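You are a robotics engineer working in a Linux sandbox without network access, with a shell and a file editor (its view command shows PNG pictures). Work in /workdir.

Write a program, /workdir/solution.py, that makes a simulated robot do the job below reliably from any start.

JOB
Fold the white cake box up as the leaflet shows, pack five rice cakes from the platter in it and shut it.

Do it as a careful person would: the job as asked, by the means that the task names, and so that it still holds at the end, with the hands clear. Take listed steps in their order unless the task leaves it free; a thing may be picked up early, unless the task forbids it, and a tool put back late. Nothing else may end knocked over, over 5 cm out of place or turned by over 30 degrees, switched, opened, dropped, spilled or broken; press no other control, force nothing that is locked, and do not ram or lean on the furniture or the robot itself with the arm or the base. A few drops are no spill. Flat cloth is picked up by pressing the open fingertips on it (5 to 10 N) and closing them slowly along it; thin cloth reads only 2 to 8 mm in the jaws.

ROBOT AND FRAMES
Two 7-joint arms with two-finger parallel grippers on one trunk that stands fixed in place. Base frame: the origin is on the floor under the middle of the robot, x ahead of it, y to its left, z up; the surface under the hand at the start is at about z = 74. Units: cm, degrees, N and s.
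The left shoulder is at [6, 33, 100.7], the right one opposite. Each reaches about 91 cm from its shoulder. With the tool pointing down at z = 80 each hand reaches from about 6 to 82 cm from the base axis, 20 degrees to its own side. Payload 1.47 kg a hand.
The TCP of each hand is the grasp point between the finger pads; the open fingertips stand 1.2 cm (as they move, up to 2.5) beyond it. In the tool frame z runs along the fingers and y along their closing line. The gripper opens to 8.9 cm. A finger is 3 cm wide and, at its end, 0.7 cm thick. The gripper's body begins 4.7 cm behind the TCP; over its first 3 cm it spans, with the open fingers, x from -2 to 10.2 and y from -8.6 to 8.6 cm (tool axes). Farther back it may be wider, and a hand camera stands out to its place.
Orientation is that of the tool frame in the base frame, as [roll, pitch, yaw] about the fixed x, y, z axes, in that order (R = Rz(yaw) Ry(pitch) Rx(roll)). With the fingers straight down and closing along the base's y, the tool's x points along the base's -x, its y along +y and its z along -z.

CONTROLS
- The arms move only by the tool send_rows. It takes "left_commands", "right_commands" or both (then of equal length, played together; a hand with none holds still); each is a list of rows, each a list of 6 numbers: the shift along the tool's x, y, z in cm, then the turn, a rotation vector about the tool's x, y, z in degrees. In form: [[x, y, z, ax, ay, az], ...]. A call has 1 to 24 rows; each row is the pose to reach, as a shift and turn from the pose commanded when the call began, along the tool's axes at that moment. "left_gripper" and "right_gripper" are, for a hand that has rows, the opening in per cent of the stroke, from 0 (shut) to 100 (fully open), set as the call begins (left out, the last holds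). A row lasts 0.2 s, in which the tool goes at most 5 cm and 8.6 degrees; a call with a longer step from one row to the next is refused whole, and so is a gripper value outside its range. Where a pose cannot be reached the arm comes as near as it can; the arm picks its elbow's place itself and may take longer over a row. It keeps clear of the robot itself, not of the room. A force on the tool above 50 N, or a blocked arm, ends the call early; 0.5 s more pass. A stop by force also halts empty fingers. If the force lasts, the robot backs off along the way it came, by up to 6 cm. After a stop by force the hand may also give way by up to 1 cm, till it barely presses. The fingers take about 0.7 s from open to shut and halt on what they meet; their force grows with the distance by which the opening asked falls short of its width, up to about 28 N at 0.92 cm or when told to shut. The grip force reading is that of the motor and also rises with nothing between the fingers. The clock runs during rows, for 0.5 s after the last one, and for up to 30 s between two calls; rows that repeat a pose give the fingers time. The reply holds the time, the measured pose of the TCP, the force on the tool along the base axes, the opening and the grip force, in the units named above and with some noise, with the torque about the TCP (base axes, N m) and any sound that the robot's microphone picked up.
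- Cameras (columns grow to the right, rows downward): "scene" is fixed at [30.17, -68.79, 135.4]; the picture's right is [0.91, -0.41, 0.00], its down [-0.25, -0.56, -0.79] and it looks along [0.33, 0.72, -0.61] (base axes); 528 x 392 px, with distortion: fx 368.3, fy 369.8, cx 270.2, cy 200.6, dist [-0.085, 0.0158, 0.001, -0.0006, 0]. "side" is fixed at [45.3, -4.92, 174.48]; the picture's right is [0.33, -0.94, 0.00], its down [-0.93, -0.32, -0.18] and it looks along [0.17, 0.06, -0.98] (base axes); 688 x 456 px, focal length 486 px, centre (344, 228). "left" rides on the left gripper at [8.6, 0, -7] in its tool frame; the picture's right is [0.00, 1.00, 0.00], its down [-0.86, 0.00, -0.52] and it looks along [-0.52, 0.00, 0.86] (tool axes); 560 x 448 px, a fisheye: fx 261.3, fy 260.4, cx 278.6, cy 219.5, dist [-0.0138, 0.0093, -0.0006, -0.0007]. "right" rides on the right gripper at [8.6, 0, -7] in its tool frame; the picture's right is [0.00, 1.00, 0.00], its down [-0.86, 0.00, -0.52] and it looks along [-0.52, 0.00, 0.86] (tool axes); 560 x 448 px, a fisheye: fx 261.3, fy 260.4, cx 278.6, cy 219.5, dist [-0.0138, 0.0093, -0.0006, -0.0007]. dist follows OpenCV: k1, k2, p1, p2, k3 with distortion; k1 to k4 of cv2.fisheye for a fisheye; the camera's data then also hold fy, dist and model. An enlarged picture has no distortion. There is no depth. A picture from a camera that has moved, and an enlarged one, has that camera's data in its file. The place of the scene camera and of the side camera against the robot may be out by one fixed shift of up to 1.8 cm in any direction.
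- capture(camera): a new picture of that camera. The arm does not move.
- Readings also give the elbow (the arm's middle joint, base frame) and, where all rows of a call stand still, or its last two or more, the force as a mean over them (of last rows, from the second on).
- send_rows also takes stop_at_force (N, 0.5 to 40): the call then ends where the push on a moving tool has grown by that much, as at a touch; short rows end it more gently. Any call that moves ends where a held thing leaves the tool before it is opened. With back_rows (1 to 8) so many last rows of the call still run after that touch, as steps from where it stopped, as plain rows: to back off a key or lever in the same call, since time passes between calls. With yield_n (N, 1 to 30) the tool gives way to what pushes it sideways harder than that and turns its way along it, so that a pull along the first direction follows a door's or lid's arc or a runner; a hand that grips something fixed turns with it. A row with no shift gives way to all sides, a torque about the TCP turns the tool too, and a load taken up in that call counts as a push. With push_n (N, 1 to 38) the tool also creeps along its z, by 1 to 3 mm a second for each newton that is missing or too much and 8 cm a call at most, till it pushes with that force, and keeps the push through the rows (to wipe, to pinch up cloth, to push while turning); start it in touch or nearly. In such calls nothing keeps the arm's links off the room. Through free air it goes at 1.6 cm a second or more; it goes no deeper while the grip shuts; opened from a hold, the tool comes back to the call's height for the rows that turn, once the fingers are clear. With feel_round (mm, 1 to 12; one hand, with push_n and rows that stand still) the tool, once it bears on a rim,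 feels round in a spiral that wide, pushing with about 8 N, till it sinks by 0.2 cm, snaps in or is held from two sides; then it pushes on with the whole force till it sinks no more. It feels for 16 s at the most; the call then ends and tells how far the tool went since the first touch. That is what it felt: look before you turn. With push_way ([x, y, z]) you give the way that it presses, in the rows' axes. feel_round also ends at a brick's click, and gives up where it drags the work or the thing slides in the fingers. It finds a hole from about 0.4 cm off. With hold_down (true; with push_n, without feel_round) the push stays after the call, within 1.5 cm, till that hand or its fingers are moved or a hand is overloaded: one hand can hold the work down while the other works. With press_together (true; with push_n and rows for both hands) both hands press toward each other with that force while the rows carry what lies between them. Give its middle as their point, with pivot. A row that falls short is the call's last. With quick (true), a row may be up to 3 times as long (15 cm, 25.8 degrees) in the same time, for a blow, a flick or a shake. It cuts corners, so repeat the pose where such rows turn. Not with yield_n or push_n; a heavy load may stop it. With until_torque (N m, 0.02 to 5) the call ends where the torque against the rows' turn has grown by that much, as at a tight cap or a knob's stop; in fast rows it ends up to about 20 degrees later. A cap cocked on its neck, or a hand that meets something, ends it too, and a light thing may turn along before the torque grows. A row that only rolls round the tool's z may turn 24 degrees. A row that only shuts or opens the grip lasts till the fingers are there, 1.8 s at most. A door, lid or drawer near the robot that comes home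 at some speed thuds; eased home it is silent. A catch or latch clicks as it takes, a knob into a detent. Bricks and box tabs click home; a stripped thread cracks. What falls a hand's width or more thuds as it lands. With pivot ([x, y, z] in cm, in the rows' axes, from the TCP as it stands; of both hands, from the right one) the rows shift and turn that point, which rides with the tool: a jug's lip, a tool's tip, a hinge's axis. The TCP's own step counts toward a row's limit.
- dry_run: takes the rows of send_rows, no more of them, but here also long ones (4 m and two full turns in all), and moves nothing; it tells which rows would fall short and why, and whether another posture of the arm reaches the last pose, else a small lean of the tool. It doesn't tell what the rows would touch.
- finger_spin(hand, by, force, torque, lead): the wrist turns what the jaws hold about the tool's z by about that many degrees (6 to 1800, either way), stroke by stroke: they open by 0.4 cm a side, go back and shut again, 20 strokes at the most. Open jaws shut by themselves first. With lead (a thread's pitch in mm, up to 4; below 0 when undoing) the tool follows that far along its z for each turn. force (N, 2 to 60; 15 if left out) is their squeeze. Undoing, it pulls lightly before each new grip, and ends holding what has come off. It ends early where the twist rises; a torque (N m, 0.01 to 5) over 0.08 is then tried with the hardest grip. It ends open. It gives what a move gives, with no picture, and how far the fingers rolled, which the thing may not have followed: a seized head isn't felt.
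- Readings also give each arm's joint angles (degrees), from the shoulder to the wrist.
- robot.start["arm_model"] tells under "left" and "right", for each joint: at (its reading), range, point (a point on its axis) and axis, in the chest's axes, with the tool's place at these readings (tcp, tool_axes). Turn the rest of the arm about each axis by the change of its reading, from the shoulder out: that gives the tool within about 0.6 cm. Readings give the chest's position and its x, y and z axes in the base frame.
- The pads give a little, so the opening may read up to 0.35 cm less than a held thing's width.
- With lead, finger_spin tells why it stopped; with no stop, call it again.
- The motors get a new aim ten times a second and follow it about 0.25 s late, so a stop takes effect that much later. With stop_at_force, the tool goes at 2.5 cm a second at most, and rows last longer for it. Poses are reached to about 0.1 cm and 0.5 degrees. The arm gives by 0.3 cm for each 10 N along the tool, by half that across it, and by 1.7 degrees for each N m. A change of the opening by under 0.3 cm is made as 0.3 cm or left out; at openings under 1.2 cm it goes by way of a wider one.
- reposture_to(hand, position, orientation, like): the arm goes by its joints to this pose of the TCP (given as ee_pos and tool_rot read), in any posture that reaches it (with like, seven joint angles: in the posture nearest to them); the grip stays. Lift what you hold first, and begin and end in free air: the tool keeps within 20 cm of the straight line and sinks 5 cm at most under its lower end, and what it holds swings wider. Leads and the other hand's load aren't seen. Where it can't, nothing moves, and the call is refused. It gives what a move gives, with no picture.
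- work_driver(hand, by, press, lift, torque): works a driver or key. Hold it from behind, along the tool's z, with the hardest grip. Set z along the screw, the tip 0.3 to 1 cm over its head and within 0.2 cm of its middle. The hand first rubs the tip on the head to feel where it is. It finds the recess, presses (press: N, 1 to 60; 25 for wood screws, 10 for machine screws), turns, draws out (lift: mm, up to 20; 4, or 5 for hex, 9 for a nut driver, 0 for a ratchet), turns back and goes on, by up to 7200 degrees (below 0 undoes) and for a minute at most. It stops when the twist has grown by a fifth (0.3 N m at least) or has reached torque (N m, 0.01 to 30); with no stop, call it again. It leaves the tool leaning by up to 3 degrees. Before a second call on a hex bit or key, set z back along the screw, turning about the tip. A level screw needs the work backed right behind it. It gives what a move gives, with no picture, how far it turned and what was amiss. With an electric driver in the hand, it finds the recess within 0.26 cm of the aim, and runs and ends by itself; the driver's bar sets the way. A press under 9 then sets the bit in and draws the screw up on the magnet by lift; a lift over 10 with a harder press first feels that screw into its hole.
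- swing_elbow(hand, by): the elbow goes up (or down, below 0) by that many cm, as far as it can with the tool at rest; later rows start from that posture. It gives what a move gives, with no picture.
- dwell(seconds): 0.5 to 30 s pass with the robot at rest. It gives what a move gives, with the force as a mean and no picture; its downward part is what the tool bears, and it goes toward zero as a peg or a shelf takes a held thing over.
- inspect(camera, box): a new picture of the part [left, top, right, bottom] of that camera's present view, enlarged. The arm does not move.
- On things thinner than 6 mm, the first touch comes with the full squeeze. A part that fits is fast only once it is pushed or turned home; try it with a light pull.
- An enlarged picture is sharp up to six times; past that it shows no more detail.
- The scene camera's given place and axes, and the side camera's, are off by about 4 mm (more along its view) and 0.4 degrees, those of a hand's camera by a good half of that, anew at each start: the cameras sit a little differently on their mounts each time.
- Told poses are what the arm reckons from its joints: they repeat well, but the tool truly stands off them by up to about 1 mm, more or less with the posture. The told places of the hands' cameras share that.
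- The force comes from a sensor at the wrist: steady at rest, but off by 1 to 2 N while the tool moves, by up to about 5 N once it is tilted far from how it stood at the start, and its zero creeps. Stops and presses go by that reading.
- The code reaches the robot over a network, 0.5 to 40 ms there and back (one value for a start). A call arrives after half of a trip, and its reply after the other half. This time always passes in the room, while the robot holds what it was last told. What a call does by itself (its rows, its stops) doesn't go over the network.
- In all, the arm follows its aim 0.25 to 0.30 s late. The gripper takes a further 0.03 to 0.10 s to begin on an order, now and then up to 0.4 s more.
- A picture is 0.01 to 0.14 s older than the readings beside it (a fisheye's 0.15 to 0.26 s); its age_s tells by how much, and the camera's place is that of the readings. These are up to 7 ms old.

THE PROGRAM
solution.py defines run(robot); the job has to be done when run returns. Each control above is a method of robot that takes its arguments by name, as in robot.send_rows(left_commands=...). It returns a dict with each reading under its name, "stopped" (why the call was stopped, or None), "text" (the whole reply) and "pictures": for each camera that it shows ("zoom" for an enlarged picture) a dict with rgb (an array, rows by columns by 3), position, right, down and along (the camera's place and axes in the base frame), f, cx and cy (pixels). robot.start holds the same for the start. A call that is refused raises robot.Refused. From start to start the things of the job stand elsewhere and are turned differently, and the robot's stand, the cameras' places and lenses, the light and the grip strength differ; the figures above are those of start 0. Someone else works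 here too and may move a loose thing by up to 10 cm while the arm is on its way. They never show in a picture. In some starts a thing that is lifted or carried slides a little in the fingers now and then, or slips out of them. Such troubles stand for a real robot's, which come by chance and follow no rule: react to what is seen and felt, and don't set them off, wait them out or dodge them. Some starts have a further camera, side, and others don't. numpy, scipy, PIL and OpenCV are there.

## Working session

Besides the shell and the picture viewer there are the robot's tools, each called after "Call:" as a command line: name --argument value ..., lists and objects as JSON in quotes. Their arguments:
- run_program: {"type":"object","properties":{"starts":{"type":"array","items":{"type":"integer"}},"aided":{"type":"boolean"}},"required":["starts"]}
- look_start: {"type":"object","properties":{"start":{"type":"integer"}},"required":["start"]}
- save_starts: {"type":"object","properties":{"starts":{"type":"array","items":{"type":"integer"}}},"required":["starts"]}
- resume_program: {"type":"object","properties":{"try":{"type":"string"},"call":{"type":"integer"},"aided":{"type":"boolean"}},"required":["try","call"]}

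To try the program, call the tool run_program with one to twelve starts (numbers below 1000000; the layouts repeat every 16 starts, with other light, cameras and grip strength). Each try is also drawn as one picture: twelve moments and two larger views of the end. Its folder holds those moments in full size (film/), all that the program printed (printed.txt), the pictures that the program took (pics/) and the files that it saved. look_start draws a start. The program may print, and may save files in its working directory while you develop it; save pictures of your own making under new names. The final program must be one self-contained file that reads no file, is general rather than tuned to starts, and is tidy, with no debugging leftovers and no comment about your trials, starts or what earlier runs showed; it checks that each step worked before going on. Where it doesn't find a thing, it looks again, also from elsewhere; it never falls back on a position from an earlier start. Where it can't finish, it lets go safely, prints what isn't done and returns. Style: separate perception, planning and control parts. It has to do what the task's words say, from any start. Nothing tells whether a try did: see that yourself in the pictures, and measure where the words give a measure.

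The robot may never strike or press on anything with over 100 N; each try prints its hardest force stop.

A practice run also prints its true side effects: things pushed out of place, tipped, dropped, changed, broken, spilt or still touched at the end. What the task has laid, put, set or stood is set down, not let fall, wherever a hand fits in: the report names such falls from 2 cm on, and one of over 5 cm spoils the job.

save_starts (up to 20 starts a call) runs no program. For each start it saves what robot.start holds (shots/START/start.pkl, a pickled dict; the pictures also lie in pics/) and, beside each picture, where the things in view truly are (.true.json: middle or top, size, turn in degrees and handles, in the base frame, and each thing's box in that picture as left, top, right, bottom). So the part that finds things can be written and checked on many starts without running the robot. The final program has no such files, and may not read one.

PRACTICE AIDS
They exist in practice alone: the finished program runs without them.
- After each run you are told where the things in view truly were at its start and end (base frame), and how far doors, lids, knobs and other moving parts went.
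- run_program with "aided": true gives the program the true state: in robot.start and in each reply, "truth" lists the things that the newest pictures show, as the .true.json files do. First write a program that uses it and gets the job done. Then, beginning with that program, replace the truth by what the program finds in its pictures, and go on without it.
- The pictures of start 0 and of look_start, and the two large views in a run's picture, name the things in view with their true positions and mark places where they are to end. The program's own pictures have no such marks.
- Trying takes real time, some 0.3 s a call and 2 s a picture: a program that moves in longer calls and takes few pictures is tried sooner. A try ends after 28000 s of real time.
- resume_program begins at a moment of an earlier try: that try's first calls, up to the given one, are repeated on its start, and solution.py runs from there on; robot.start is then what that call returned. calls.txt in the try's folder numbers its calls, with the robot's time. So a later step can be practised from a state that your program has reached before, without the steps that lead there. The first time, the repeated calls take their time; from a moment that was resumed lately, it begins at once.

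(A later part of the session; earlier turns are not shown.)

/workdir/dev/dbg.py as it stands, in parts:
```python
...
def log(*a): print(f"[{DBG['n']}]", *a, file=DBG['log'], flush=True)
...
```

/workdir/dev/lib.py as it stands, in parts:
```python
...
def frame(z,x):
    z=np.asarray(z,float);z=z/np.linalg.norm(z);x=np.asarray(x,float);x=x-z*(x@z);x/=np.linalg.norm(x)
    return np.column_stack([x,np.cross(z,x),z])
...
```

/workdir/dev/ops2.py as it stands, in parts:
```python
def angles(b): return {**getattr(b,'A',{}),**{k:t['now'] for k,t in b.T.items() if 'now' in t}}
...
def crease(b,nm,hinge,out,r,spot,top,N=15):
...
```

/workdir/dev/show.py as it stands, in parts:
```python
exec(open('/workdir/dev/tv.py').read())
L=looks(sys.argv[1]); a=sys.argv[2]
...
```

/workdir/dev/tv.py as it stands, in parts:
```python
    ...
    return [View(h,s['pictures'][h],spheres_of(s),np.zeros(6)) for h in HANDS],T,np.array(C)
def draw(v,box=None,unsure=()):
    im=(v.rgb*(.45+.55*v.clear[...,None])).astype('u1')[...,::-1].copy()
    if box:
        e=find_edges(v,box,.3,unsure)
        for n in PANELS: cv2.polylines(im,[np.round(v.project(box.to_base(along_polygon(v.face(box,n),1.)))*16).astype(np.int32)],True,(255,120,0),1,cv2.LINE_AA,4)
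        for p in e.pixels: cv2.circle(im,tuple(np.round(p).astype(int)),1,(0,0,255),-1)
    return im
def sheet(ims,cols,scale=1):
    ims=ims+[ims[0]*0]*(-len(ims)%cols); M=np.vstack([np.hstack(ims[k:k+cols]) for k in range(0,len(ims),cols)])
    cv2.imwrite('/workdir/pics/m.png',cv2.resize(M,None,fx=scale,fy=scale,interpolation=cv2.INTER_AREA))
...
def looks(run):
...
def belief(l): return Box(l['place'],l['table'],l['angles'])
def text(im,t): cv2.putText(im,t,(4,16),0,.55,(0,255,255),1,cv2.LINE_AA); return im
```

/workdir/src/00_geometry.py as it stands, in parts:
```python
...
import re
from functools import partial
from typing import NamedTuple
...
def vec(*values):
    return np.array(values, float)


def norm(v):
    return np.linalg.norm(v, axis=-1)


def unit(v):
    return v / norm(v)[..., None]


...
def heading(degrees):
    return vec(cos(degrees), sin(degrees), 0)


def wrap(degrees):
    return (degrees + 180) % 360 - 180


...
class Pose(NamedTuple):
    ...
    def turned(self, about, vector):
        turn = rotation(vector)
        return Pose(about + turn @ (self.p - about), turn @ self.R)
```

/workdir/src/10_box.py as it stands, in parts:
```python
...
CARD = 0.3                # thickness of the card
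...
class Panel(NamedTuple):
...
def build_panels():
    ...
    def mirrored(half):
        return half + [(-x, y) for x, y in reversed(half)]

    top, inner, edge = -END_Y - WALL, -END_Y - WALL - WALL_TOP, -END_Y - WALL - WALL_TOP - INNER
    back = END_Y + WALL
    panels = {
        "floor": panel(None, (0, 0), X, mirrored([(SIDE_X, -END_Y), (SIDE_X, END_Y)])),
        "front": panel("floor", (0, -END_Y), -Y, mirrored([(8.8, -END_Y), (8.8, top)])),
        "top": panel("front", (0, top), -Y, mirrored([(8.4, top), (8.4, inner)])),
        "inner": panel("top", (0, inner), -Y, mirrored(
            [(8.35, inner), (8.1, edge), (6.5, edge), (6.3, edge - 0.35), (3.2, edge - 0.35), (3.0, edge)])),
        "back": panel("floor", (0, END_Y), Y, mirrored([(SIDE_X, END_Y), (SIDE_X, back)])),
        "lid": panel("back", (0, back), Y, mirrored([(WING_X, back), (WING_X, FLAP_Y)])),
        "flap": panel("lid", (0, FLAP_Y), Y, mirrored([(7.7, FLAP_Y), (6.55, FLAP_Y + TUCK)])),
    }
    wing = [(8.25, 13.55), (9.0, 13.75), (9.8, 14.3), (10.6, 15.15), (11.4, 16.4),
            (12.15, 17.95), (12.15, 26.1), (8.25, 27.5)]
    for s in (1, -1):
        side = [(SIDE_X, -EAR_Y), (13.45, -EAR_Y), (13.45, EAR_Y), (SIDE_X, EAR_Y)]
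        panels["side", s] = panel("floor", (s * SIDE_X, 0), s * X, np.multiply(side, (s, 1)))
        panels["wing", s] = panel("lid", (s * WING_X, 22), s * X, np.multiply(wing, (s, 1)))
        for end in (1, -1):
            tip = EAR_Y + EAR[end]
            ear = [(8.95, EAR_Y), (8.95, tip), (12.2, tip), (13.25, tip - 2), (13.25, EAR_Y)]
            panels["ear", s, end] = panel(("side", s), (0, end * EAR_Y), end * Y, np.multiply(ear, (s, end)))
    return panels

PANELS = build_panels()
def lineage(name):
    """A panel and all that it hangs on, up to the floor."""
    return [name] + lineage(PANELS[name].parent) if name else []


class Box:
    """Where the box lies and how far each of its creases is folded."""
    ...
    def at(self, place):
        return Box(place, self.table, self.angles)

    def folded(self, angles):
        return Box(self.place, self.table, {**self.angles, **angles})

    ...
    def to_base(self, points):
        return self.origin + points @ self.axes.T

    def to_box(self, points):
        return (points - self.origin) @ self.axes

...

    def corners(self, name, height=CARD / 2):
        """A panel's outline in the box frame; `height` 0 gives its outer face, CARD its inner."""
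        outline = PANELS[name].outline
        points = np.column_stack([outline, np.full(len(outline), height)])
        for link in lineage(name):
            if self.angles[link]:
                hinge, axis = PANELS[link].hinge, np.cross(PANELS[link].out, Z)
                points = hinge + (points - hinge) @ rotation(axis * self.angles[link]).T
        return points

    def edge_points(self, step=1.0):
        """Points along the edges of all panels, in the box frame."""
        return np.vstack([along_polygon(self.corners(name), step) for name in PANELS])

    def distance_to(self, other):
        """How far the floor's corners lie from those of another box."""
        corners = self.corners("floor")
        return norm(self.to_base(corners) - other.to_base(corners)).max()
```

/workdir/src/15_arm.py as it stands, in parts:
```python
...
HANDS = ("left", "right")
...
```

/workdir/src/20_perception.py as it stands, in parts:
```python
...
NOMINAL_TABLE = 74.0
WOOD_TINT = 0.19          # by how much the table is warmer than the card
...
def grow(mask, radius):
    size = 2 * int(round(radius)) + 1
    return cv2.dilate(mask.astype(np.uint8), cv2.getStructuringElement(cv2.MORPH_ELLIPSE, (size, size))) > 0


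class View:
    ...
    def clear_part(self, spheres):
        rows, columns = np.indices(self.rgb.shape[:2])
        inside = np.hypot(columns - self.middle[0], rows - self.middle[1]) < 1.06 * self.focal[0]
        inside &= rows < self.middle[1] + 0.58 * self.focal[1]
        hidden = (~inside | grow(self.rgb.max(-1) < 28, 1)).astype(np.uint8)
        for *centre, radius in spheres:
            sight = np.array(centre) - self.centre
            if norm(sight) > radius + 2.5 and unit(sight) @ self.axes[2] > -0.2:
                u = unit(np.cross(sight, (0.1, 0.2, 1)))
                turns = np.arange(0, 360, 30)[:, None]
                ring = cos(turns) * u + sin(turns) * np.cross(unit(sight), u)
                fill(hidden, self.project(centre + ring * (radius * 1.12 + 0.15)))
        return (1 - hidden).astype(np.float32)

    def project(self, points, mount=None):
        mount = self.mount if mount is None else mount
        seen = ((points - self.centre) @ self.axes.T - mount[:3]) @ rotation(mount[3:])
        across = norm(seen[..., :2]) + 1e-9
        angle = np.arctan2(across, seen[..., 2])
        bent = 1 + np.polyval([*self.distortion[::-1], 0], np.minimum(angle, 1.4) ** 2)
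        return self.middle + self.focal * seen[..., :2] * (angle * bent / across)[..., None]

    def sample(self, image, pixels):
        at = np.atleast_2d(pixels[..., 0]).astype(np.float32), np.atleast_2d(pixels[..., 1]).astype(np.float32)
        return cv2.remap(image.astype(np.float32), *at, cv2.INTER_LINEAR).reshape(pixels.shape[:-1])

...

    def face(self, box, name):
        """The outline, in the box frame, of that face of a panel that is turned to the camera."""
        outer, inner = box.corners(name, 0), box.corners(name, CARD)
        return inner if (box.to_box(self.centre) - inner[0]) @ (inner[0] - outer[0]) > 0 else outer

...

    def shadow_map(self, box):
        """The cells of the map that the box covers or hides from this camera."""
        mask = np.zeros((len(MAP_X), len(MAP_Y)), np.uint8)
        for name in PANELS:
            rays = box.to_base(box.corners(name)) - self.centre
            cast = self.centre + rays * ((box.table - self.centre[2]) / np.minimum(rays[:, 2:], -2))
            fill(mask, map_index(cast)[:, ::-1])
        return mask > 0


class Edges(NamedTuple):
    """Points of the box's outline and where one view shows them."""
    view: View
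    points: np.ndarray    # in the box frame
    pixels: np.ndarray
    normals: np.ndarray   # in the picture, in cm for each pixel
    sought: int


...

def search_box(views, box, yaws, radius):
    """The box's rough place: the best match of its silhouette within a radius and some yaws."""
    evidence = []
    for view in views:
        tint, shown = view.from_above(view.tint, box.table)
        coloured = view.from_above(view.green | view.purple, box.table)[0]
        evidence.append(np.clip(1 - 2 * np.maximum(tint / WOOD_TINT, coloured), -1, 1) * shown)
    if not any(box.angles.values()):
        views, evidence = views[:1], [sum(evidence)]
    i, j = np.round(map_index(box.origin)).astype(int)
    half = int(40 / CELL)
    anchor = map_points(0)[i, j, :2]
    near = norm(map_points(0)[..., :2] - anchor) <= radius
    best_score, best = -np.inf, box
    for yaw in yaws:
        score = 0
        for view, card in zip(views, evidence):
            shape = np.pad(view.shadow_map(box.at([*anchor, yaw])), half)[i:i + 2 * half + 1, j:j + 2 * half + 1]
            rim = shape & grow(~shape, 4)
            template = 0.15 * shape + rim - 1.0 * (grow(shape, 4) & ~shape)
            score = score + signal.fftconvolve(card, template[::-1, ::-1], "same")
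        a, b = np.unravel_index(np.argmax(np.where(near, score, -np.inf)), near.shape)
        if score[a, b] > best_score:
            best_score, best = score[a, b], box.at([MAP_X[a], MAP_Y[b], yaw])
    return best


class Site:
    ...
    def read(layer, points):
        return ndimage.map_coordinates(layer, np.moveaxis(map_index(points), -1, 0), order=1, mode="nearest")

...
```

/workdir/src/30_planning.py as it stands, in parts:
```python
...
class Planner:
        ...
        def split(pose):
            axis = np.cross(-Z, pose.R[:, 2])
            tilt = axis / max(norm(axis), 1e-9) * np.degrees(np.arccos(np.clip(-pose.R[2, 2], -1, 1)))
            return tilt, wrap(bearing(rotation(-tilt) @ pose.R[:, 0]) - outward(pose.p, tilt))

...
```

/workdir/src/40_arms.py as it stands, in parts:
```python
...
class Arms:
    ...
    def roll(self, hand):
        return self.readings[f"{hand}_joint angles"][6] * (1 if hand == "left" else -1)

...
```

View /workdir/pics/m.png

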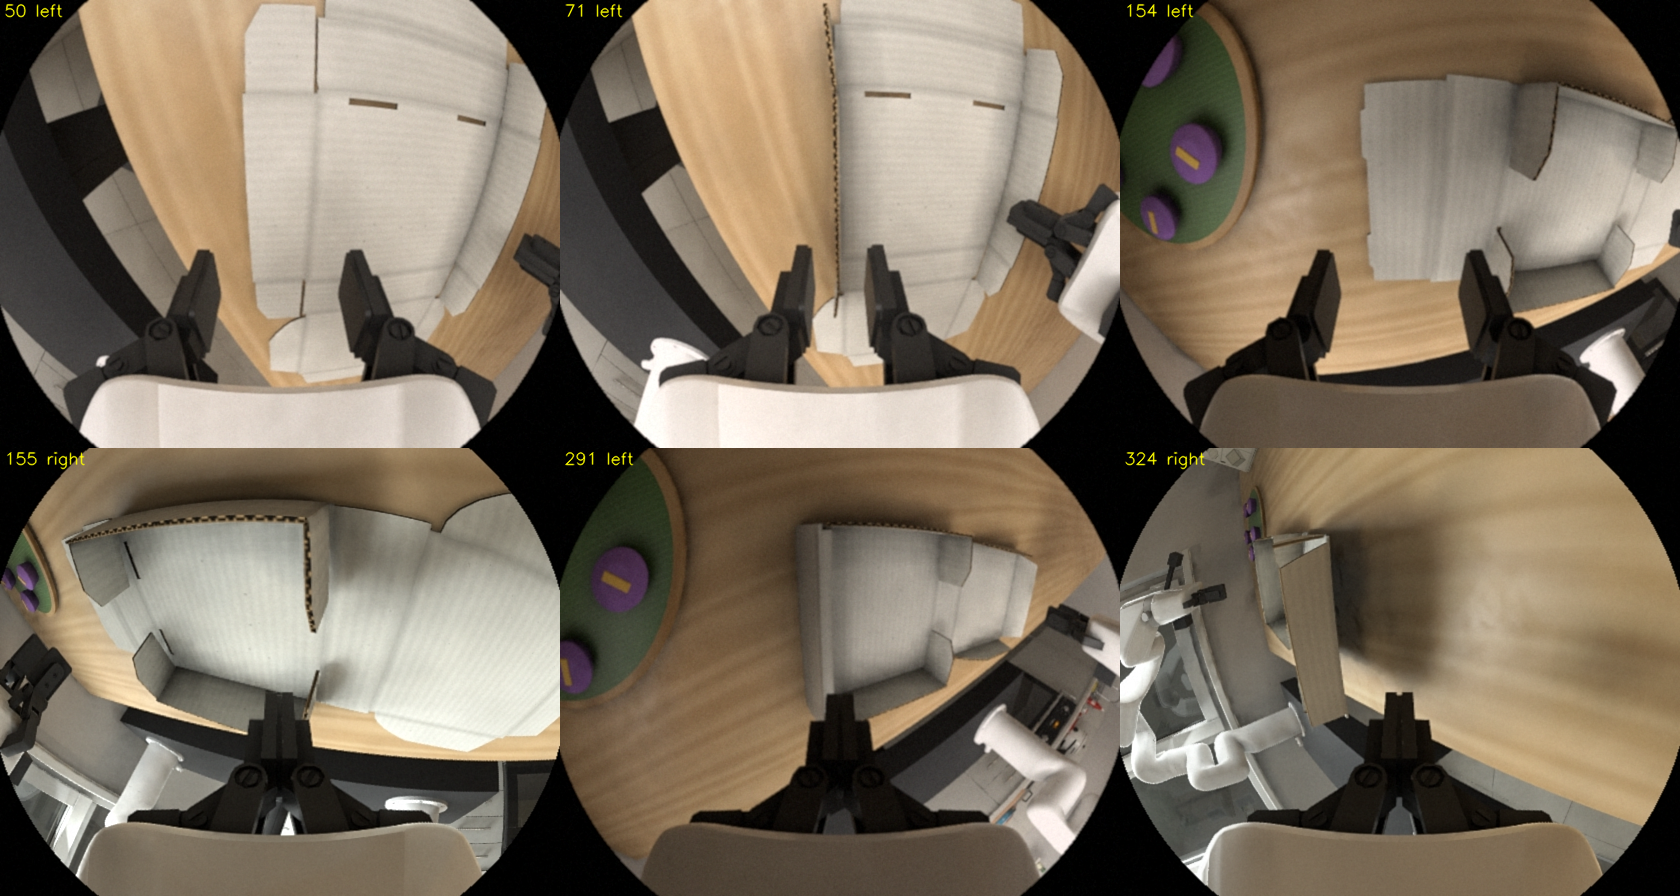

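```bash
cd /workdir; cp -r src /tmp/src_old; python3 - <<'E'
s=open('src/10_box.py').read()
s=s.replace('''        "inner": panel("top", (0, inner), -Y, mirrored(
            [(8.35, inner), (8.1, edge), (6.5, edge), (6.3, edge - 0.35), (3.2, edge - 0.35), (3.0, edge)])),
''','''        "inner": panel("top", (0, inner), -Y, mirrored([(8.35, inner), (8.1, edge)])),
''')
s=s.replace('''    for s in (1, -1):
        side = [''','''    tab = [(3.0, edge), (3.2, edge - 0.35), (6.3, edge - 0.35), (6.5, edge)]
    for s in (1, -1):
        panels["tab", s] = panel("inner", (s * 4.75, edge), -Y, np.multiply(tab, (s, 1)))
        side = [''')
s=s.replace('''    wing = [(8.25, 13.55), (9.0, 13.75), (9.8, 14.3), (10.6, 15.15), (11.4, 16.4),
            (12.15, 17.95), (12.15, 26.1), (8.25, 27.5)]''','''    wing = [(8.25, 13.55), (9.0, 13.75), (9.8, 14.3), (10.6, 15.15), (11.4, 16.4),
            (12.15, 17.95), (12.15, 26.1), (8.25, 27.5)]''')
old=s[s.index("    def corners(self, name"):s.index("    def edge_points")]
new='''    @cached_property
    def frames(self):
        """For each panel, the pose that takes it from the flat blank to where it stands in the box frame."""
        frames = {None: Pose(np.zeros(3), np.eye(3))}
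        for name, panel in PANELS.items():
            own = frames[None].turned(panel.hinge, np.cross(panel.out, Z) * self.angles[name])
            p, R = frames[panel.parent]
            frames[name] = Pose(p + R @ own.p, R @ own.R)
        return frames

    def corners(self, name):
        """A panel's outline in the box frame."""
        outline, (p, R) = PANELS[name].outline, self.frames[name]
        return p + np.column_stack([outline, np.full(len(outline), CARD / 2)]) @ R.T

'''
s=s.replace(old,new)
open('src/10_box.py','w').write(s)
s=open('src/00_geometry.py').read()
s=s.replace("from functools import partial","from functools import cached_property, partial")
open('src/00_geometry.py','w').write(s)

s=open('src/20_perception.py').read()
s=s.replace("hidden = (~inside | grow(self.rgb.max(-1) < 28, 1)).astype(np.uint8)","hidden = (~inside).astype(np.uint8)")
old=s[s.index("    def face(self, box, name):"):s.index("    def shadow_map")]
s=s.replace(old,"")
old=s[s.index("class Edges(NamedTuple):"):s.index("def search_box")]
new='''TABLE, CUT, OUTSIDE, WHITE = range(4)   # what a ray can meet: cut edges are dark, outer faces vary
STEPS = np.arange(-36, 36.1, 0.5)       # pixels across an edge


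def panel_planes(name):
    """The planes (normal, offset) that bound a flat panel, and the kind of surface of each."""
    outline = PANELS[name].outline
    creases = [panel for key, panel in PANELS.items() if panel.parent and name in (key, panel.parent)]
    planes, kinds = [(*Z, CARD), (*-Z, 0)], [WHITE, OUTSIDE]
    for a, b in zip(outline, np.roll(outline, -1, 0)):
        normal = unit(vec(b[1] - a[1], a[0] - b[0]))
        normal *= np.sign(normal @ (a - outline.mean(0)))
        planes.append((*normal, 0, normal @ a))
        creased = any(abs(((a + b) / 2 - crease.hinge[:2]) @ crease.out[:2]) < 0.01 and len(crease.outline)
                      and norm(crease.hinge[:2] - (a + b) / 2) < 3 for crease in creases)
        kinds.append(OUTSIDE if creased else CUT)
    return np.array(planes), np.array(kinds)


def panel_samples(name):
    """Points along the edges of both faces of a flat panel, and the edges' directions."""
    outline, points, tangents = PANELS[name].outline, [], []
    for a, b in zip(outline, np.roll(outline, -1, 0)):
        along = np.linspace(a, b, int(norm(b - a) / 0.5) + 1)[1:-1]
        points += [(*point, z) for point in along for z in (0, CARD)]
        tangents += [(*unit(b - a), 0)] * 2 * len(along)
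    return np.array(points), np.array(tangents)


PLANES = {name: panel_planes(name) for name in PANELS}
SAMPLES = {name: panel_samples(name) for name in PANELS}


def cast_rays(box, eye, targets):
    """The kind, the normal and the distance of what an eye sees towards some points (box frame)."""
    rays = unit(targets - eye)
    kinds, normals = np.full(len(rays), TABLE), np.tile(Z, (len(rays), 1))
    depths = (eye[2] + 0.2) / np.maximum(-rays[:, 2], 0.01)
    for name, (planes, surfaces) in PLANES.items():
        p, R = box.frames[name]
        facing = planes[:, :3] @ R.T
        slopes = rays @ facing.T + 1e-12
        crossings = (planes[:, 3] - facing @ (eye - p)) / slopes
        entries = np.where(slopes < 0, crossings, -np.inf)
        entry, plane = entries.max(1), entries.argmax(1)
        hit = (entry > 0) & (entry < np.minimum(np.where(slopes > 0, crossings, np.inf).min(1), depths))
        kinds[hit], normals[hit], depths[hit] = surfaces[plane[hit]], facing[plane[hit]], entry[hit]
    kinds[(kinds == OUTSIDE) & (normals[:, 2] > 0.7)] = WHITE
    return kinds, normals, depths


class Edges:
    """The edges of some panels that a view should show, and the picture's steps near each of them."""

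    def __init__(self, view, box, names=PANELS):
        self.view, eye = view, box.to_box(view.centre)
        self.panel = np.concatenate([[list(PANELS).index(name)] * len(SAMPLES[name][0]) for name in names])
        self.flat, tangents = (np.vstack([SAMPLES[name][k] for name in names]) for k in (0, 1))
        points = self.points(box)
        distance = norm(points - eye)
        across = unit(np.cross(self.points(box, tangents) - points, points - eye) + 1e-9)
        across *= distance[:, None] / view.focal[0]
        (kind, normal, depth), (kind2, normal2, depth2) = (cast_rays(box, eye, points + s * across) for s in (1.2, -1.2))
        keep = (kind != kind2) | (np.sum(normal * normal2, 1) < 0.7) | (abs(depth - depth2) > 1.5)
        keep &= np.minimum(depth, depth2) > distance - 0.5
        keep &= view.sample(view.clear, view.project(box.to_base(points))) > 0.99
        keep &= (cast_rays(box, eye, points + 0.1 * across)[1] != cast_rays(box, eye, points - 0.1 * across)[1]).any(1) \\
            | (abs(depth - depth2) > 0.1)
        polarity = np.where((np.minimum(kind, kind2) <= CUT) & (np.maximum(kind, kind2) == WHITE), np.sign(kind - kind2), 0)
        self.panel, self.flat, points, across, polarity = (a[keep] for a in (self.panel, self.flat, points, across, polarity))
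        self.scale = view.focal[0] / distance[keep]
        self.pixels = view.project(box.to_base(points))
        self.normals = unit(view.project(box.to_base(points + across)) - self.pixels)
        self.weights = np.where(polarity, 1.0, 0.5)
        self.strengths = self.find_steps(polarity) if keep.any() else np.zeros((0, len(STEPS)))

    def find_steps(self, polarity):
        """Across each edge, how clear a step there is at each distance."""
        view, profile = self.view, self.pixels[:, None] + STEPS[:, None] * self.normals[:, None]
        tint, blue = view.sample(view.tint, profile), np.log(view.sample(view.rgb[..., 2], profile) + 10)
        rise, warming = (ndimage.gaussian_filter1d(values, 1.2, axis=1, order=1) for values in (blue, tint))
        ahead, behind = (np.roll(ndimage.uniform_filter1d(tint, 5, axis=1), shift, 1) for shift in (-6, 6))
        white = np.clip(2.5 - 3.3 * np.where(polarity[:, None] > 0, ahead, behind) / WOOD_TINT, 0, 1)
        steepness = np.where(polarity[:, None], polarity[:, None] * rise, np.hypot(rise, 2 * warming))
        peaks = steepness >= ndimage.maximum_filter1d(steepness, 5, axis=1)
        peaks &= ndimage.minimum_filter1d(view.sample(view.clear, profile), 11, axis=1) > 0.99
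        return peaks * np.clip((steepness - 0.012) / 0.04, 0, 1) * np.where(polarity[:, None], white, 1)

    def points(self, box, offsets=0):
        p, R = (np.array([box.frames[name][k] for name in PANELS])[self.panel] for k in (0, 1))
        return p + np.einsum("nij,nj->ni", R, self.flat + offsets)

    def shifts(self, box, mount=None):
        """By how many pixels the edges move across themselves for another state of the box."""
        return np.sum((self.view.project(box.to_base(self.points(box)), mount) - self.pixels) * self.normals, 1)

    def closeness(self, shifts, reach):
        return np.maximum(1 - ((STEPS - shifts[:, None]) / (1 + reach * self.scale[:, None])) ** 2, 0)

    def match(self, reach):
        """For each edge, the shift to the likeliest step within a reach (cm), and its worth."""
        worth = self.strengths * self.closeness(np.zeros(len(self.scale)), reach)
        return STEPS[worth.argmax(1)], worth.max(1) * self.weights

    def support(self, shifts, reach):
        """How well the picture bears out the edges, for each row of shifts."""
        spread = np.zeros_like(self.strengths)
        for k in range(-16, 17):
            closeness = 1 - (k / 2 / (1 + reach * self.scale[:, None])) ** 2
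            spread = np.maximum(spread, np.roll(self.strengths, k, 1) * closeness)
        index = np.clip(np.round(2 * (shifts - STEPS[0])).astype(int), 0, len(STEPS) - 1)
        return spread[np.arange(len(spread)), index] @ self.weights


def align_box(views, box, names):
    """The best place for the box within a short distance, by a search over a grid."""
    found = [Edges(view, box, names) for view in views]
    points = np.vstack([box.to_base(edges.points(box)) for edges in found] + [box.origin])
    lever = np.cross(Z, box.origin - points.mean(0))[:2] * np.radians(1)
    offsets = np.arange(-1.5, 1.6, 0.25)
    moves = np.array([(x + turn * lever[0], y + turn * lever[1], turn)
                      for x in offsets for y in offsets for turn in np.arange(-5, 5.1, 1)])
    score = -0.5 * norm(moves * (1, 1, 0.3))
    for edges in found:
        slopes = np.array([edges.shifts(box.at(box.place + move)) for move in np.eye(3)])
        score += edges.support(moves @ slopes, 0.25)
    return box.at(box.place + moves[np.argmax(score)])


class Fit(NamedTuple):
    box: Box
    support: float        # how many edge points the pictures bear out
    share: float          # and what part of those that should be seen
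    firmness: float       # how many of them hold the box in its least fixed direction


def fit_box(views, box, unsure=()):
    """Refine the box's place and, a little, the angles of the panels that stand."""
    names = [name for name in PANELS if not set(lineage(name)) & set(unsure)]
    loose = [name for name in names if box.angles[name] > 5 and name not in ("top", "inner")]
    box = align_box(views, box, names)
    guess = np.concatenate([box.place, [box.angles[name] for name in loose]])
    stiffness = np.concatenate([[0.1] * 3, [0.08] * len(loose)])

    def unpack(values):
        return box.at(values[:3]).folded(dict(zip(loose, values[3:])))

    values = guess
    for reach in (0.4, 0.25):
        found = [Edges(view, unpack(values), names) for view in views]
        matches = [edges.match(reach) for edges in found]

        def residuals(values):
            trial = unpack(values)
            return np.concatenate([(edges.shifts(trial) - shifts) / edges.scale * np.sqrt(worth)
                                   for edges, (shifts, worth) in zip(found, matches)] + [(values - guess) * stiffness])

        values = least_squares(residuals, values, loss="soft_l1", f_scale=reach / 3, max_nfev=6).x
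    box = unpack(values)
    found = [Edges(view, box, names) for view in views]
    worth = np.concatenate([edges.match(0.15)[1] for edges in found])
    slopes = np.vstack([np.column_stack([edges.shifts(box.at(box.place + move)) / edges.scale
                                         for move in np.diag((1, 1, 5))]) for edges in found])
    firmness = np.linalg.eigvalsh(slopes.T * worth @ slopes)[0]
    return Fit(box, worth.sum(), worth.sum() / (1 + sum(edges.weights.sum() for edges in found)), firmness)


def likeliest_fold(views, box, states):
    """Of some states of the creases, the one that the pictures show best, and how clearly."""
    names = [name for name in PANELS if set(lineage(name)) & set(states[0])]
    scores = []
    for state in states:
        found = [Edges(view, box.folded(state), names) for view in views]
        scores.append(sum(np.sum(edges.match(0.2)[1] - 0.4 * edges.weights) for edges in found))
    return states[np.argmax(scores)], max(scores)


def calibrate(views, box):
    """From views of the flat blank, find the table's height and how the cameras truly sit."""
    def unpack(values):
        return Box(values[:3], values[3]), dict(zip(HANDS, values[4:].reshape(2, 6)))

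    values = np.concatenate([box.place, [box.table], np.zeros(12)])
    for reach in (0.8, 0.5, 0.3):
        found = [Edges(view, box) for view in views]
        matches = [edges.match(reach) for edges in found]

        def residuals(values):
            trial, mounts = unpack(values)
            return np.concatenate([(edges.shifts(trial, mounts[edges.view.hand]) - shifts) / edges.scale * np.sqrt(worth)
                                   for edges, (shifts, worth) in zip(found, matches)]
                                  + [values[4:] * 0.2] * 8 + [[(values[3] - NOMINAL_TABLE) * 0.3]] * 8)

        values = least_squares(residuals, values, loss="soft_l1", f_scale=reach / 4).x
        box, mounts = unpack(values)
        for view in views:
            view.mount = mounts[view.hand]
    return box, mounts


'''
s=s.replace(old,new)
open('src/20_perception.py','w').write(s)

s=open('dev/tv.py').read()
old=s[s.index("def draw("):s.index("def sheet")]
new='''def draw(v,box=None,unsure=()):
    im=(v.rgb*(.6+.4*v.clear[...,None])).astype('u1')[...,::-1].copy()
    if box:
        e=Edges(v,box); w=e.match(.15)[1]/e.weights
        for p,k,q in zip(e.pixels,w,e.weights): cv2.circle(im,tuple(np.round(p*16).astype(int)),20 if q==1 else 14,(0,0,255) if k<.4 else (0,255,0) if q==1 else (255,200,0),-1,cv2.LINE_AA,4)
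    return im
'''
s=s.replace(old,new)
s+='''
def truebox(l):
    t=l['tbox']; return Box([*t['centre'][:2],t['yaw']],l['table'],l['tang'])
def pairs(run):
    L=[l for l in looks(run) if l['place'] is not None]
    return [(a,b) for a,b in zip(L,L[1:]) if b['n']==a['n']+1 and a['hand']=='left' and b['hand']=='right']
'''
open('dev/tv.py','w').write(s)
E
cat > /tmp/a.py <<'E'
exec(open('/workdir/dev/tv.py').read())
L=looks('051')+looks('054')
sel=[('051',50),('051',71),('051',154),('051',155),('054',291),('054',324)]
ims=[]
for l in L:
    if (l['run'],l['n']) in sel:
        v=view(l); t=time.time(); f=fit_box([v],belief(l),l['unsure']); print(time.time()-t,f.box.place-belief(l).place,f[1:])
        ims.append(text(draw(v,f.box),f"{l['n']} {l['hand']}"))
sheet(ims,3,1)
E
python3 /tmp/a.py
```

```text
0.1891026496887207 [-0.19 -0.14 -0.13] (np.float64(270.2557973935232), np.float64(0.9068986489715544), np.float64(13.05383113769754))
0.19515085220336914 [-0.1   0.04  0.88] (np.float64(158.8930003403348), np.float64(0.6064618333600564), np.float64(14.065495623035485))
0.23507404327392578 [ 0.01 -0.03 -0.03] (np.float64(200.15428454657308), np.float64(0.7022957352511336), np.float64(68.56742278951221))
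0.2330787181854248 [ 0.03  0.24 -0.09] (np.float64(198.37051618295652), np.float64(0.6122546795770263), np.float64(42.333653900150104))
0.2827582359313965 [-0.03 -0.05  0.29] (np.float64(217.86448802198217), np.float64(0.6552315429232547), np.float64(37.749720824749744))
0.24732398986816406 [ 0.05  0.13 -0.35] (np.float64(164.79554666307155), np.float64(0.6069817556650886), np.float64(8.020490770944692))
```

View /workdir/pics/m.png

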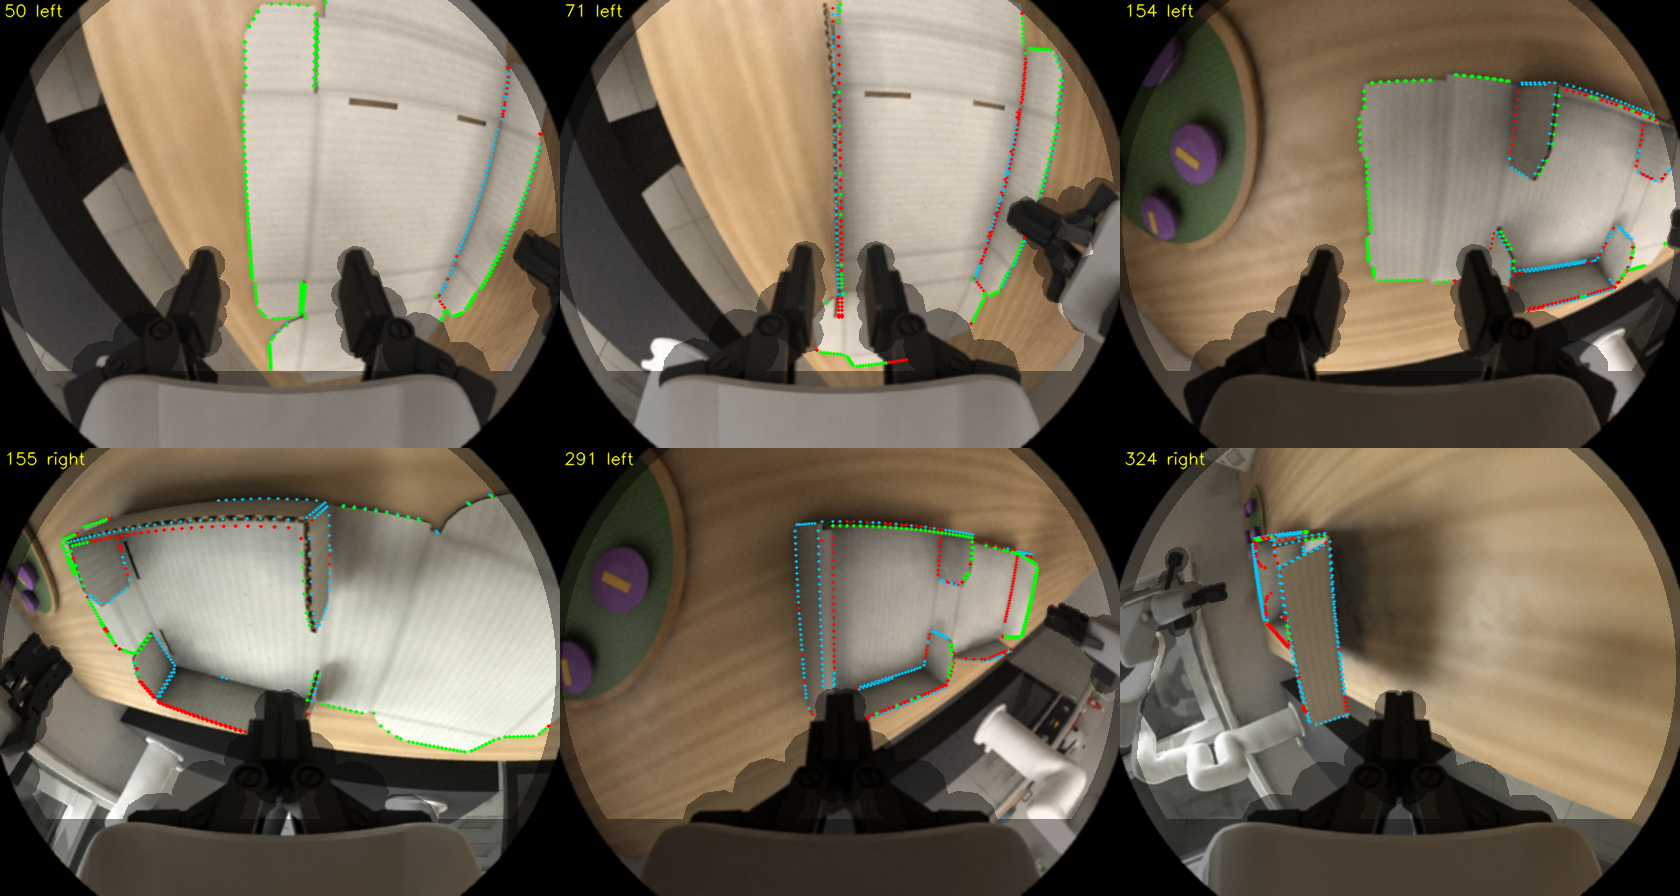

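```bash
cd /workdir; python3 - <<'E'
s=open('src/20_perception.py').read()
s=s.replace('''        steepness = np.where(polarity[:, None], polarity[:, None] * rise, np.hypot(rise, 2 * warming))
''','''        signed = np.maximum(polarity[:, None] * rise, -2 * polarity[:, None] * warming)
        steepness = np.where(polarity[:, None], signed, np.hypot(rise, 2 * warming))
''')
s=s.replace('''        keep &= (cast_rays(box, eye, points + 0.1 * across)[1] != cast_rays(box, eye, points - 0.1 * across)[1]).any(1) \\
            | (abs(depth - depth2) > 0.1)
''','')
old=s[s.index("def align_box"):s.index("class Fit(")]
new='''def best_change(found, box, change, trials, costs):
    """Of some small changes to the box, the one that the pictures bear out best."""
    score = -costs
    for edges in found:
        slopes = np.array([edges.shifts(change(step)) - edges.shifts(box) for step in np.eye(trials.shape[1])])
        score += edges.support(edges.shifts(box) + trials @ slopes, 0.25)
    return change(trials[np.argmax(score)])


def align_box(views, box, names, loose):
    """Search over grids, first for the box's place and then for the angles of its loose creases."""
    found = [Edges(view, box, names) for view in views]
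    points = np.vstack([box.to_base(edges.points(box)) for edges in found] + [box.origin])
    lever = np.cross(Z, box.origin - points.mean(0)) * np.radians(1) + Z
    grid = np.array(list(itertools.product(*[np.arange(-1.5, 1.6, 0.25)] * 2, np.arange(-5, 5.1))))
    moves = grid * (1, 1, 0) + grid[:, 2:] * lever
    box = best_change(found, box, lambda move: box.at(box.place + move), moves, 0.5 * norm(grid * (1, 1, 0.3)))
    turns = np.arange(-12, 12.1)[:, None]
    for name in loose:
        box = best_change(found, box, lambda turn: box.folded({name: box.angles[name] + turn[0]}), turns, 0.5 * norm(turns))
    return box


'''
s=s.replace(old,new)
s=s.replace("    box = align_box(views, box, names)\n","    box = align_box(views, box, names, loose)\n")
s=s.replace('''    loose = [name for name in names if box.angles[name] > 5 and name not in ("top", "inner")]
''','''    loose = [name for name in names if box.angles[name] > 5 and "front" not in lineage(name)]
''')
open('src/20_perception.py','w').write(s)
E
cat > dev/t3.py <<'E'
exec(open('/workdir/dev/tv.py').read())
from multiprocessing import Pool
cv2.setNumThreads(1)
def short(k): return k if isinstance(k, str) else k[0][0] + ''.join('+-'[x < 0] for x in k[1:])
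def one(p):
    a,b=p; V=[view(a),view(b)]; T=truebox(b); B=belief(b); rng=np.random.default_rng(a['n']); out=[]
    for k in range(3):
        g=B.at(T.place+rng.uniform(-1,1,3)*(.8,.8,2.5)*(k>0)); f=fit_box(V,g,b['unsure'])
        out.append(np.r_[T.to_box(f.box.origin)[:2],wrap(f.box.place[2]-T.place[2]),f[1:]])
        if k==0: ang=' '.join(f"{short(n)}{f.box.angles[n]-v:+.0f}" for n,v in b['tang'].items() if abs(f.box.angles[n]-v)>3)
    out=np.array(out); bad=abs(out[:,:2]).max()>.3 or abs(out[:,2]).max()>1.2
    return f"{a['run']} {a['n']} st{a['step']} {out[0,:3]} spread {np.ptp(out[:,:3],axis=0)} sup {out[0,3]:.0f} sh {out[:,4].min():.2f} firm {out[0,5]:.0f} {ang}"+' BAD'*bool(bad),out
P=[p for r in sys.argv[1].split(',') for p in pairs(r) if p[0]['tbox']]
with Pool(8) as pool: R=pool.map(one,P)
for s,o in R:
    if 'BAD' in s or len(sys.argv)>2: print(s)
O=np.array([o for s,o in R]).reshape(-1,6); print(len(P),'mean',O.mean(0),'sd',O.std(0),'min',O.min(0))
E
nproc; time OMP_NUM_THREADS=1 python3 dev/t3.py 051,054 v
```

```text
2
051 13 st1 [-0.05  0.14  0.06] spread [0.   0.01 0.  ] sup 453 sh 0.88 firm 29 
051 18 st1 [ 0.01  0.05 -0.12] spread [0.   0.01 0.  ] sup 317 sh 0.88 firm 13 
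051 34 st1 [-0.06  0.05  0.13] spread [0.   0.01 0.03] sup 418 sh 0.86 firm 32 
051 38 st2 [ 0.02 -0.06  0.11] spread [0.01 0.   0.01] sup 330 sh 0.86 firm 54 
051 46 st2 [-0.09 -0.04  0.19] spread [0. 0. 0.] sup 265 sh 0.82 firm 58 
051 50 st2 [0.05 0.   0.13] spread [0.   0.01 0.04] sup 471 sh 0.83 firm 23 
051 55 st2 [0.11 0.19 0.08] spread [0.   0.01 0.02] sup 318 sh 0.83 firm 12 
051 71 st2 [ 0.08  0.05 -0.13] spread [0.   0.01 0.04] sup 386 sh 0.71 firm 26 e+++5 e+-+5
051 75 st3 [-0.03  0.16  0.14] spread [0.05 0.   0.17] sup 324 sh 0.67 firm 69 e+++5 e+-+5
051 80 st3 [ 0.09  0.12 -0.02] spread [0.05 0.01 0.12] sup 281 sh 0.71 firm 36 e+++5 e+-+5
051 89 st3 [ 0.03  0.12 -0.25] spread [0.08 0.03 0.32] sup 308 sh 0.65 firm 59 e+++5
051 95 st4 [ 0.08  0.05 -0.72] spread [0.14 0.02 0.2 ] sup 242 sh 0.62 firm 52 e+++5
051 100 st4 [ 0.07 -0.03 -0.85] spread [0.06 0.01 0.07] sup 198 sh 0.72 firm 45 e+++5
051 109 st4 [ 0.09  0.04 -0.57] spread [0.01 0.01 0.04] sup 272 sh 0.66 firm 42 e+++5
051 115 st5 [ 0.13  0.08 -0.19] spread [0.   0.01 0.02] sup 392 sh 0.75 firm 53 e+++5
051 120 st5 [ 0.07 -0.06 -0.48] spread [0.02 0.02 0.06] sup 284 sh 0.71 firm 27 e+++5
051 129 st5 [-0.02  0.05  0.2 ] spread [0.01 0.01 0.03] sup 384 sh 0.74 firm 76 
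051 134 st6 [0.05 0.1  0.23] spread [0.   0.03 0.02] sup 390 sh 0.74 firm 67 s++3
051 139 st6 [ 0.03 -0.02  0.07] spread [0.16 0.05 0.43] sup 254 sh 0.60 firm 37 s++4
051 148 st6 [-0.04  0.05 -0.11] spread [0.01 0.02 0.02] sup 410 sh 0.76 firm 82 
051 154 st7 [-0.03  0.08 -0.15] spread [0.01 0.01 0.01] sup 446 sh 0.73 firm 112 s++3
051 159 st7 [ 0.03  0.09 -0.17] spread [0.01 0.   0.04] sup 305 sh 0.71 firm 88 e-++4
054 202 st8 [ 0.03  0.06 -0.04] spread [0.04 0.   0.09] sup 415 sh 0.77 firm 73 
054 210 st8 [-0.03 -0.02  0.31] spread [0.   0.   0.01] sup 373 sh 0.70 firm 76 
054 214 st8 [0.13 0.04 0.35] spread [0.02 0.   0.06] sup 407 sh 0.83 firm 39 s+-5
054 219 st8 [0.05 0.08 0.17] spread [0.02 0.   0.04] sup 251 sh 0.75 firm 19 
054 234 st8 [ 0.16  0.11 -0.05] spread [0.05 0.02 0.15] sup 375 sh 0.81 firm 38 s+-3
054 241 st9 [ 0.08  0.06 -0.03] spread [0.05 0.   0.12] sup 484 sh 0.75 firm 37 
054 246 st9 [0.04 0.01 0.1 ] spread [0.02 0.   0.06] sup 329 sh 0.77 firm 25 
054 261 st9 [ 0.04  0.09 -0.27] spread [0.04 0.01 0.1 ] sup 433 sh 0.69 firm 42 
054 268 st10 [ 0.07  0.09 -0.33] spread [0.01 0.01 0.04] sup 373 sh 0.76 firm 35 
054 273 st10 [ 0.1   0.08 -0.2 ] spread [0.01 0.   0.03] sup 224 sh 0.78 firm 16 
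054 287 st10 [0.06 0.04 0.29] spread [0.02 0.04 0.06] sup 311 sh 0.68 firm 31 e++-3
054 291 st11 [-0.01  0.02  0.18] spread [0.02 0.01 0.05] sup 459 sh 0.72 firm 95 
054 296 st11 [0.06 0.13 0.08] spread [0.01 0.01 0.06] sup 438 sh 0.73 firm 86 
054 307 st11 [0.05 0.01 0.47] spread [0.04 0.02 0.1 ] sup 586 sh 0.70 firm 123 back+16
054 311 st12 [0.12 0.11 0.47] spread [0.03 0.   0.1 ] sup 280 sh 0.68 firm 58 
054 319 st12 [0.05 0.14 0.44] spread [0.07 0.   0.13] sup 300 sh 0.71 firm 70 e+++5
054 323 st12 [-0.02  0.03  0.22] spread [0.03 0.01 0.03] sup 426 sh 0.66 firm 47 
054 328 st12 [ 0.01  0.   -0.02] spread [0.01 0.01 0.03] sup 391 sh 0.66 firm 42 e-++4
054 338 st12 [0.08 0.02 0.39] spread [0.02 0.01 0.19] sup 252 sh 0.47 firm 40 back+34 flap+10 w+-8
054 342 st13 [ 0.12 -0.05  0.91] spread [0.04 0.06 0.62] sup 45 sh 0.52 firm 1 back+12 BAD
42 mean [  0.04   0.06   0.03 347.26   0.73  49.63] sd [ 0.06  0.06  0.36 94.76  0.08 26.88] min [-0.12 -0.07 -0.9  44.2   0.47  0.65]
real	0m25.466s
user	0m46.872s
sys	0m1.602s
```

```bash
cd /workdir; time OMP_NUM_THREADS=1 python3 dev/t3.py 045,046,050; cat > dev/t4.py <<'E'
exec(open('/workdir/dev/tv.py').read())
from multiprocessing import Pool
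cv2.setNumThreads(1)
def one(p):
    a,b=p; V=[view(a),view(b)]; T=truebox(b); B=belief(b); rng=np.random.default_rng(a['n']); out=[]
    B=fit_box(V,B,b['unsure']).box
    for k in range(3):
        g=B.at(T.place+heading(rng.uniform(0,360))*rng.uniform(2,10)+Z*rng.uniform(-25,25)*(k>0)); f=fit_box(V,g,b['unsure'])
        r=fit_box(V,search_box(V,g,g.place[2]+np.arange(-48,49,4),14),b['unsure'])
        out.append(np.r_[f.box.distance_to(T),f[1:],r.box.distance_to(T),r[1:]])
    return a['run'],a['n'],np.array(out)
P=[p for r in sys.argv[1].split(',') for p in pairs(r) if p[0]['tbox']]
with Pool(2) as pool: R=pool.map(one,P)
O=np.vstack([o for _,_,o in R]); W=O[O[:,0]>.6]
print('wrong fits',len(W),'share pct',np.percentile(W[:,2],[50,90,100]),'firm',np.percentile(W[:,3],[50,90,100]))
for r,n,o in R:
    for x in o:
        if x[4]>.6 or (x[0]>.6 and x[2]>.4): print(r,n,x)
E
time OMP_NUM_THREADS=1 python3 dev/t4.py 051,054
```

```text
045 121 st4 [-0.23  0.17 -0.23] spread [0.22 0.34 0.24] sup 63 sh 0.15 firm 5 e+-+3 s-+5 e---57 BAD
046 233 st8 [-0.04  0.34 -0.13] spread [0.02 0.   0.05] sup 450 sh 0.76 firm 52 front+90 top+78 inner+100 e--+3 BAD
046 312 st12 [-0.32 -0.   -0.74] spread [0.25 0.04 0.95] sup 270 sh 0.41 firm 27 front+89 top+76 inner+98 back+16 w++6 s-+5 e--+3 BAD
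046 317 st12 [-0.41 -0.03 -0.67] spread [0.06 0.09 0.41] sup 284 sh 0.41 firm 29 front+89 top+76 inner+98 back+11 w++8 s-+5 e-++3 e--+4 BAD
046 327 st12 [-0.41  0.16 -1.54] spread [0.18 0.19 1.59] sup 216 sh 0.31 firm 53 front+90 top+76 inner+98 back+43 w++5 s-+5 e--+4 BAD
046 332 st13 [-0.46  0.4   0.13] spread [0.23 0.4  0.28] sup 97 sh 0.42 firm 18 front+90 top+76 inner+97 back+42 s+-4 w++5 s-+7 w-+3 e--+5 BAD
050 169 st7 [ 0.02  0.3  -0.79] spread [0.05 0.   0.15] sup 275 sh 0.72 firm 69 s++4 e+++4 e-++6 BAD
36 mean [ -0.05   0.17  -0.22 313.62   0.64  54.12] sd [ 0.16  0.09  0.4  99.71  0.13 26.39] min [-0.59 -0.04 -1.54 63.25  0.15  4.49]
wrong fits 122 share pct [0.12 0.25 0.56] firm [ 3.33  9.62 21.77]
051 38 [  2.94 151.7    0.4    1.84   0.08 331.03   0.86  54.65]
051 75 [ 11.28  19.04   0.05   1.18   1.77 104.66   0.23   5.68]
051 80 [  0.92 191.21   0.5    2.8    0.16 280.79   0.72  36.12]
051 89 [ 10.78  24.67   0.06   1.32   1.19 186.6    0.4   24.21]
051 95 [ 9.22 18.93  0.07  0.47  3.86 65.81  0.18  7.74]
051 100 [ 12.34  28.52   0.12   1.38   0.66 155.62   0.61  17.96]
051 109 [ 7.18 56.58  0.18  4.43  3.55 90.9   0.25  1.51]
051 120 [  1.96 188.19   0.45  13.     0.2  289.56   0.72  28.38]
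051 129 [10.93 29.39  0.06  3.18  5.13 54.73  0.12  8.87]
051 159 [12.48 24.69  0.09  2.13  5.05 74.34  0.17  4.35]
054 234 [  0.67 257.14   0.56  21.77   0.19 372.25   0.81  38.61]
054 268 [ 12.26  82.94   0.14   3.9    1.7  172.03   0.37   7.75]
054 319 [  9.11 149.79   0.35   6.33   2.22 150.23   0.38  18.38]
054 328 [  5.76 113.83   0.24  10.4    1.97 209.88   0.34  21.09]
real	0m23.003s
user	0m42.432s
sys	0m1.229s

real	1m19.050s
user	2m16.221s
sys	0m1.661s
```

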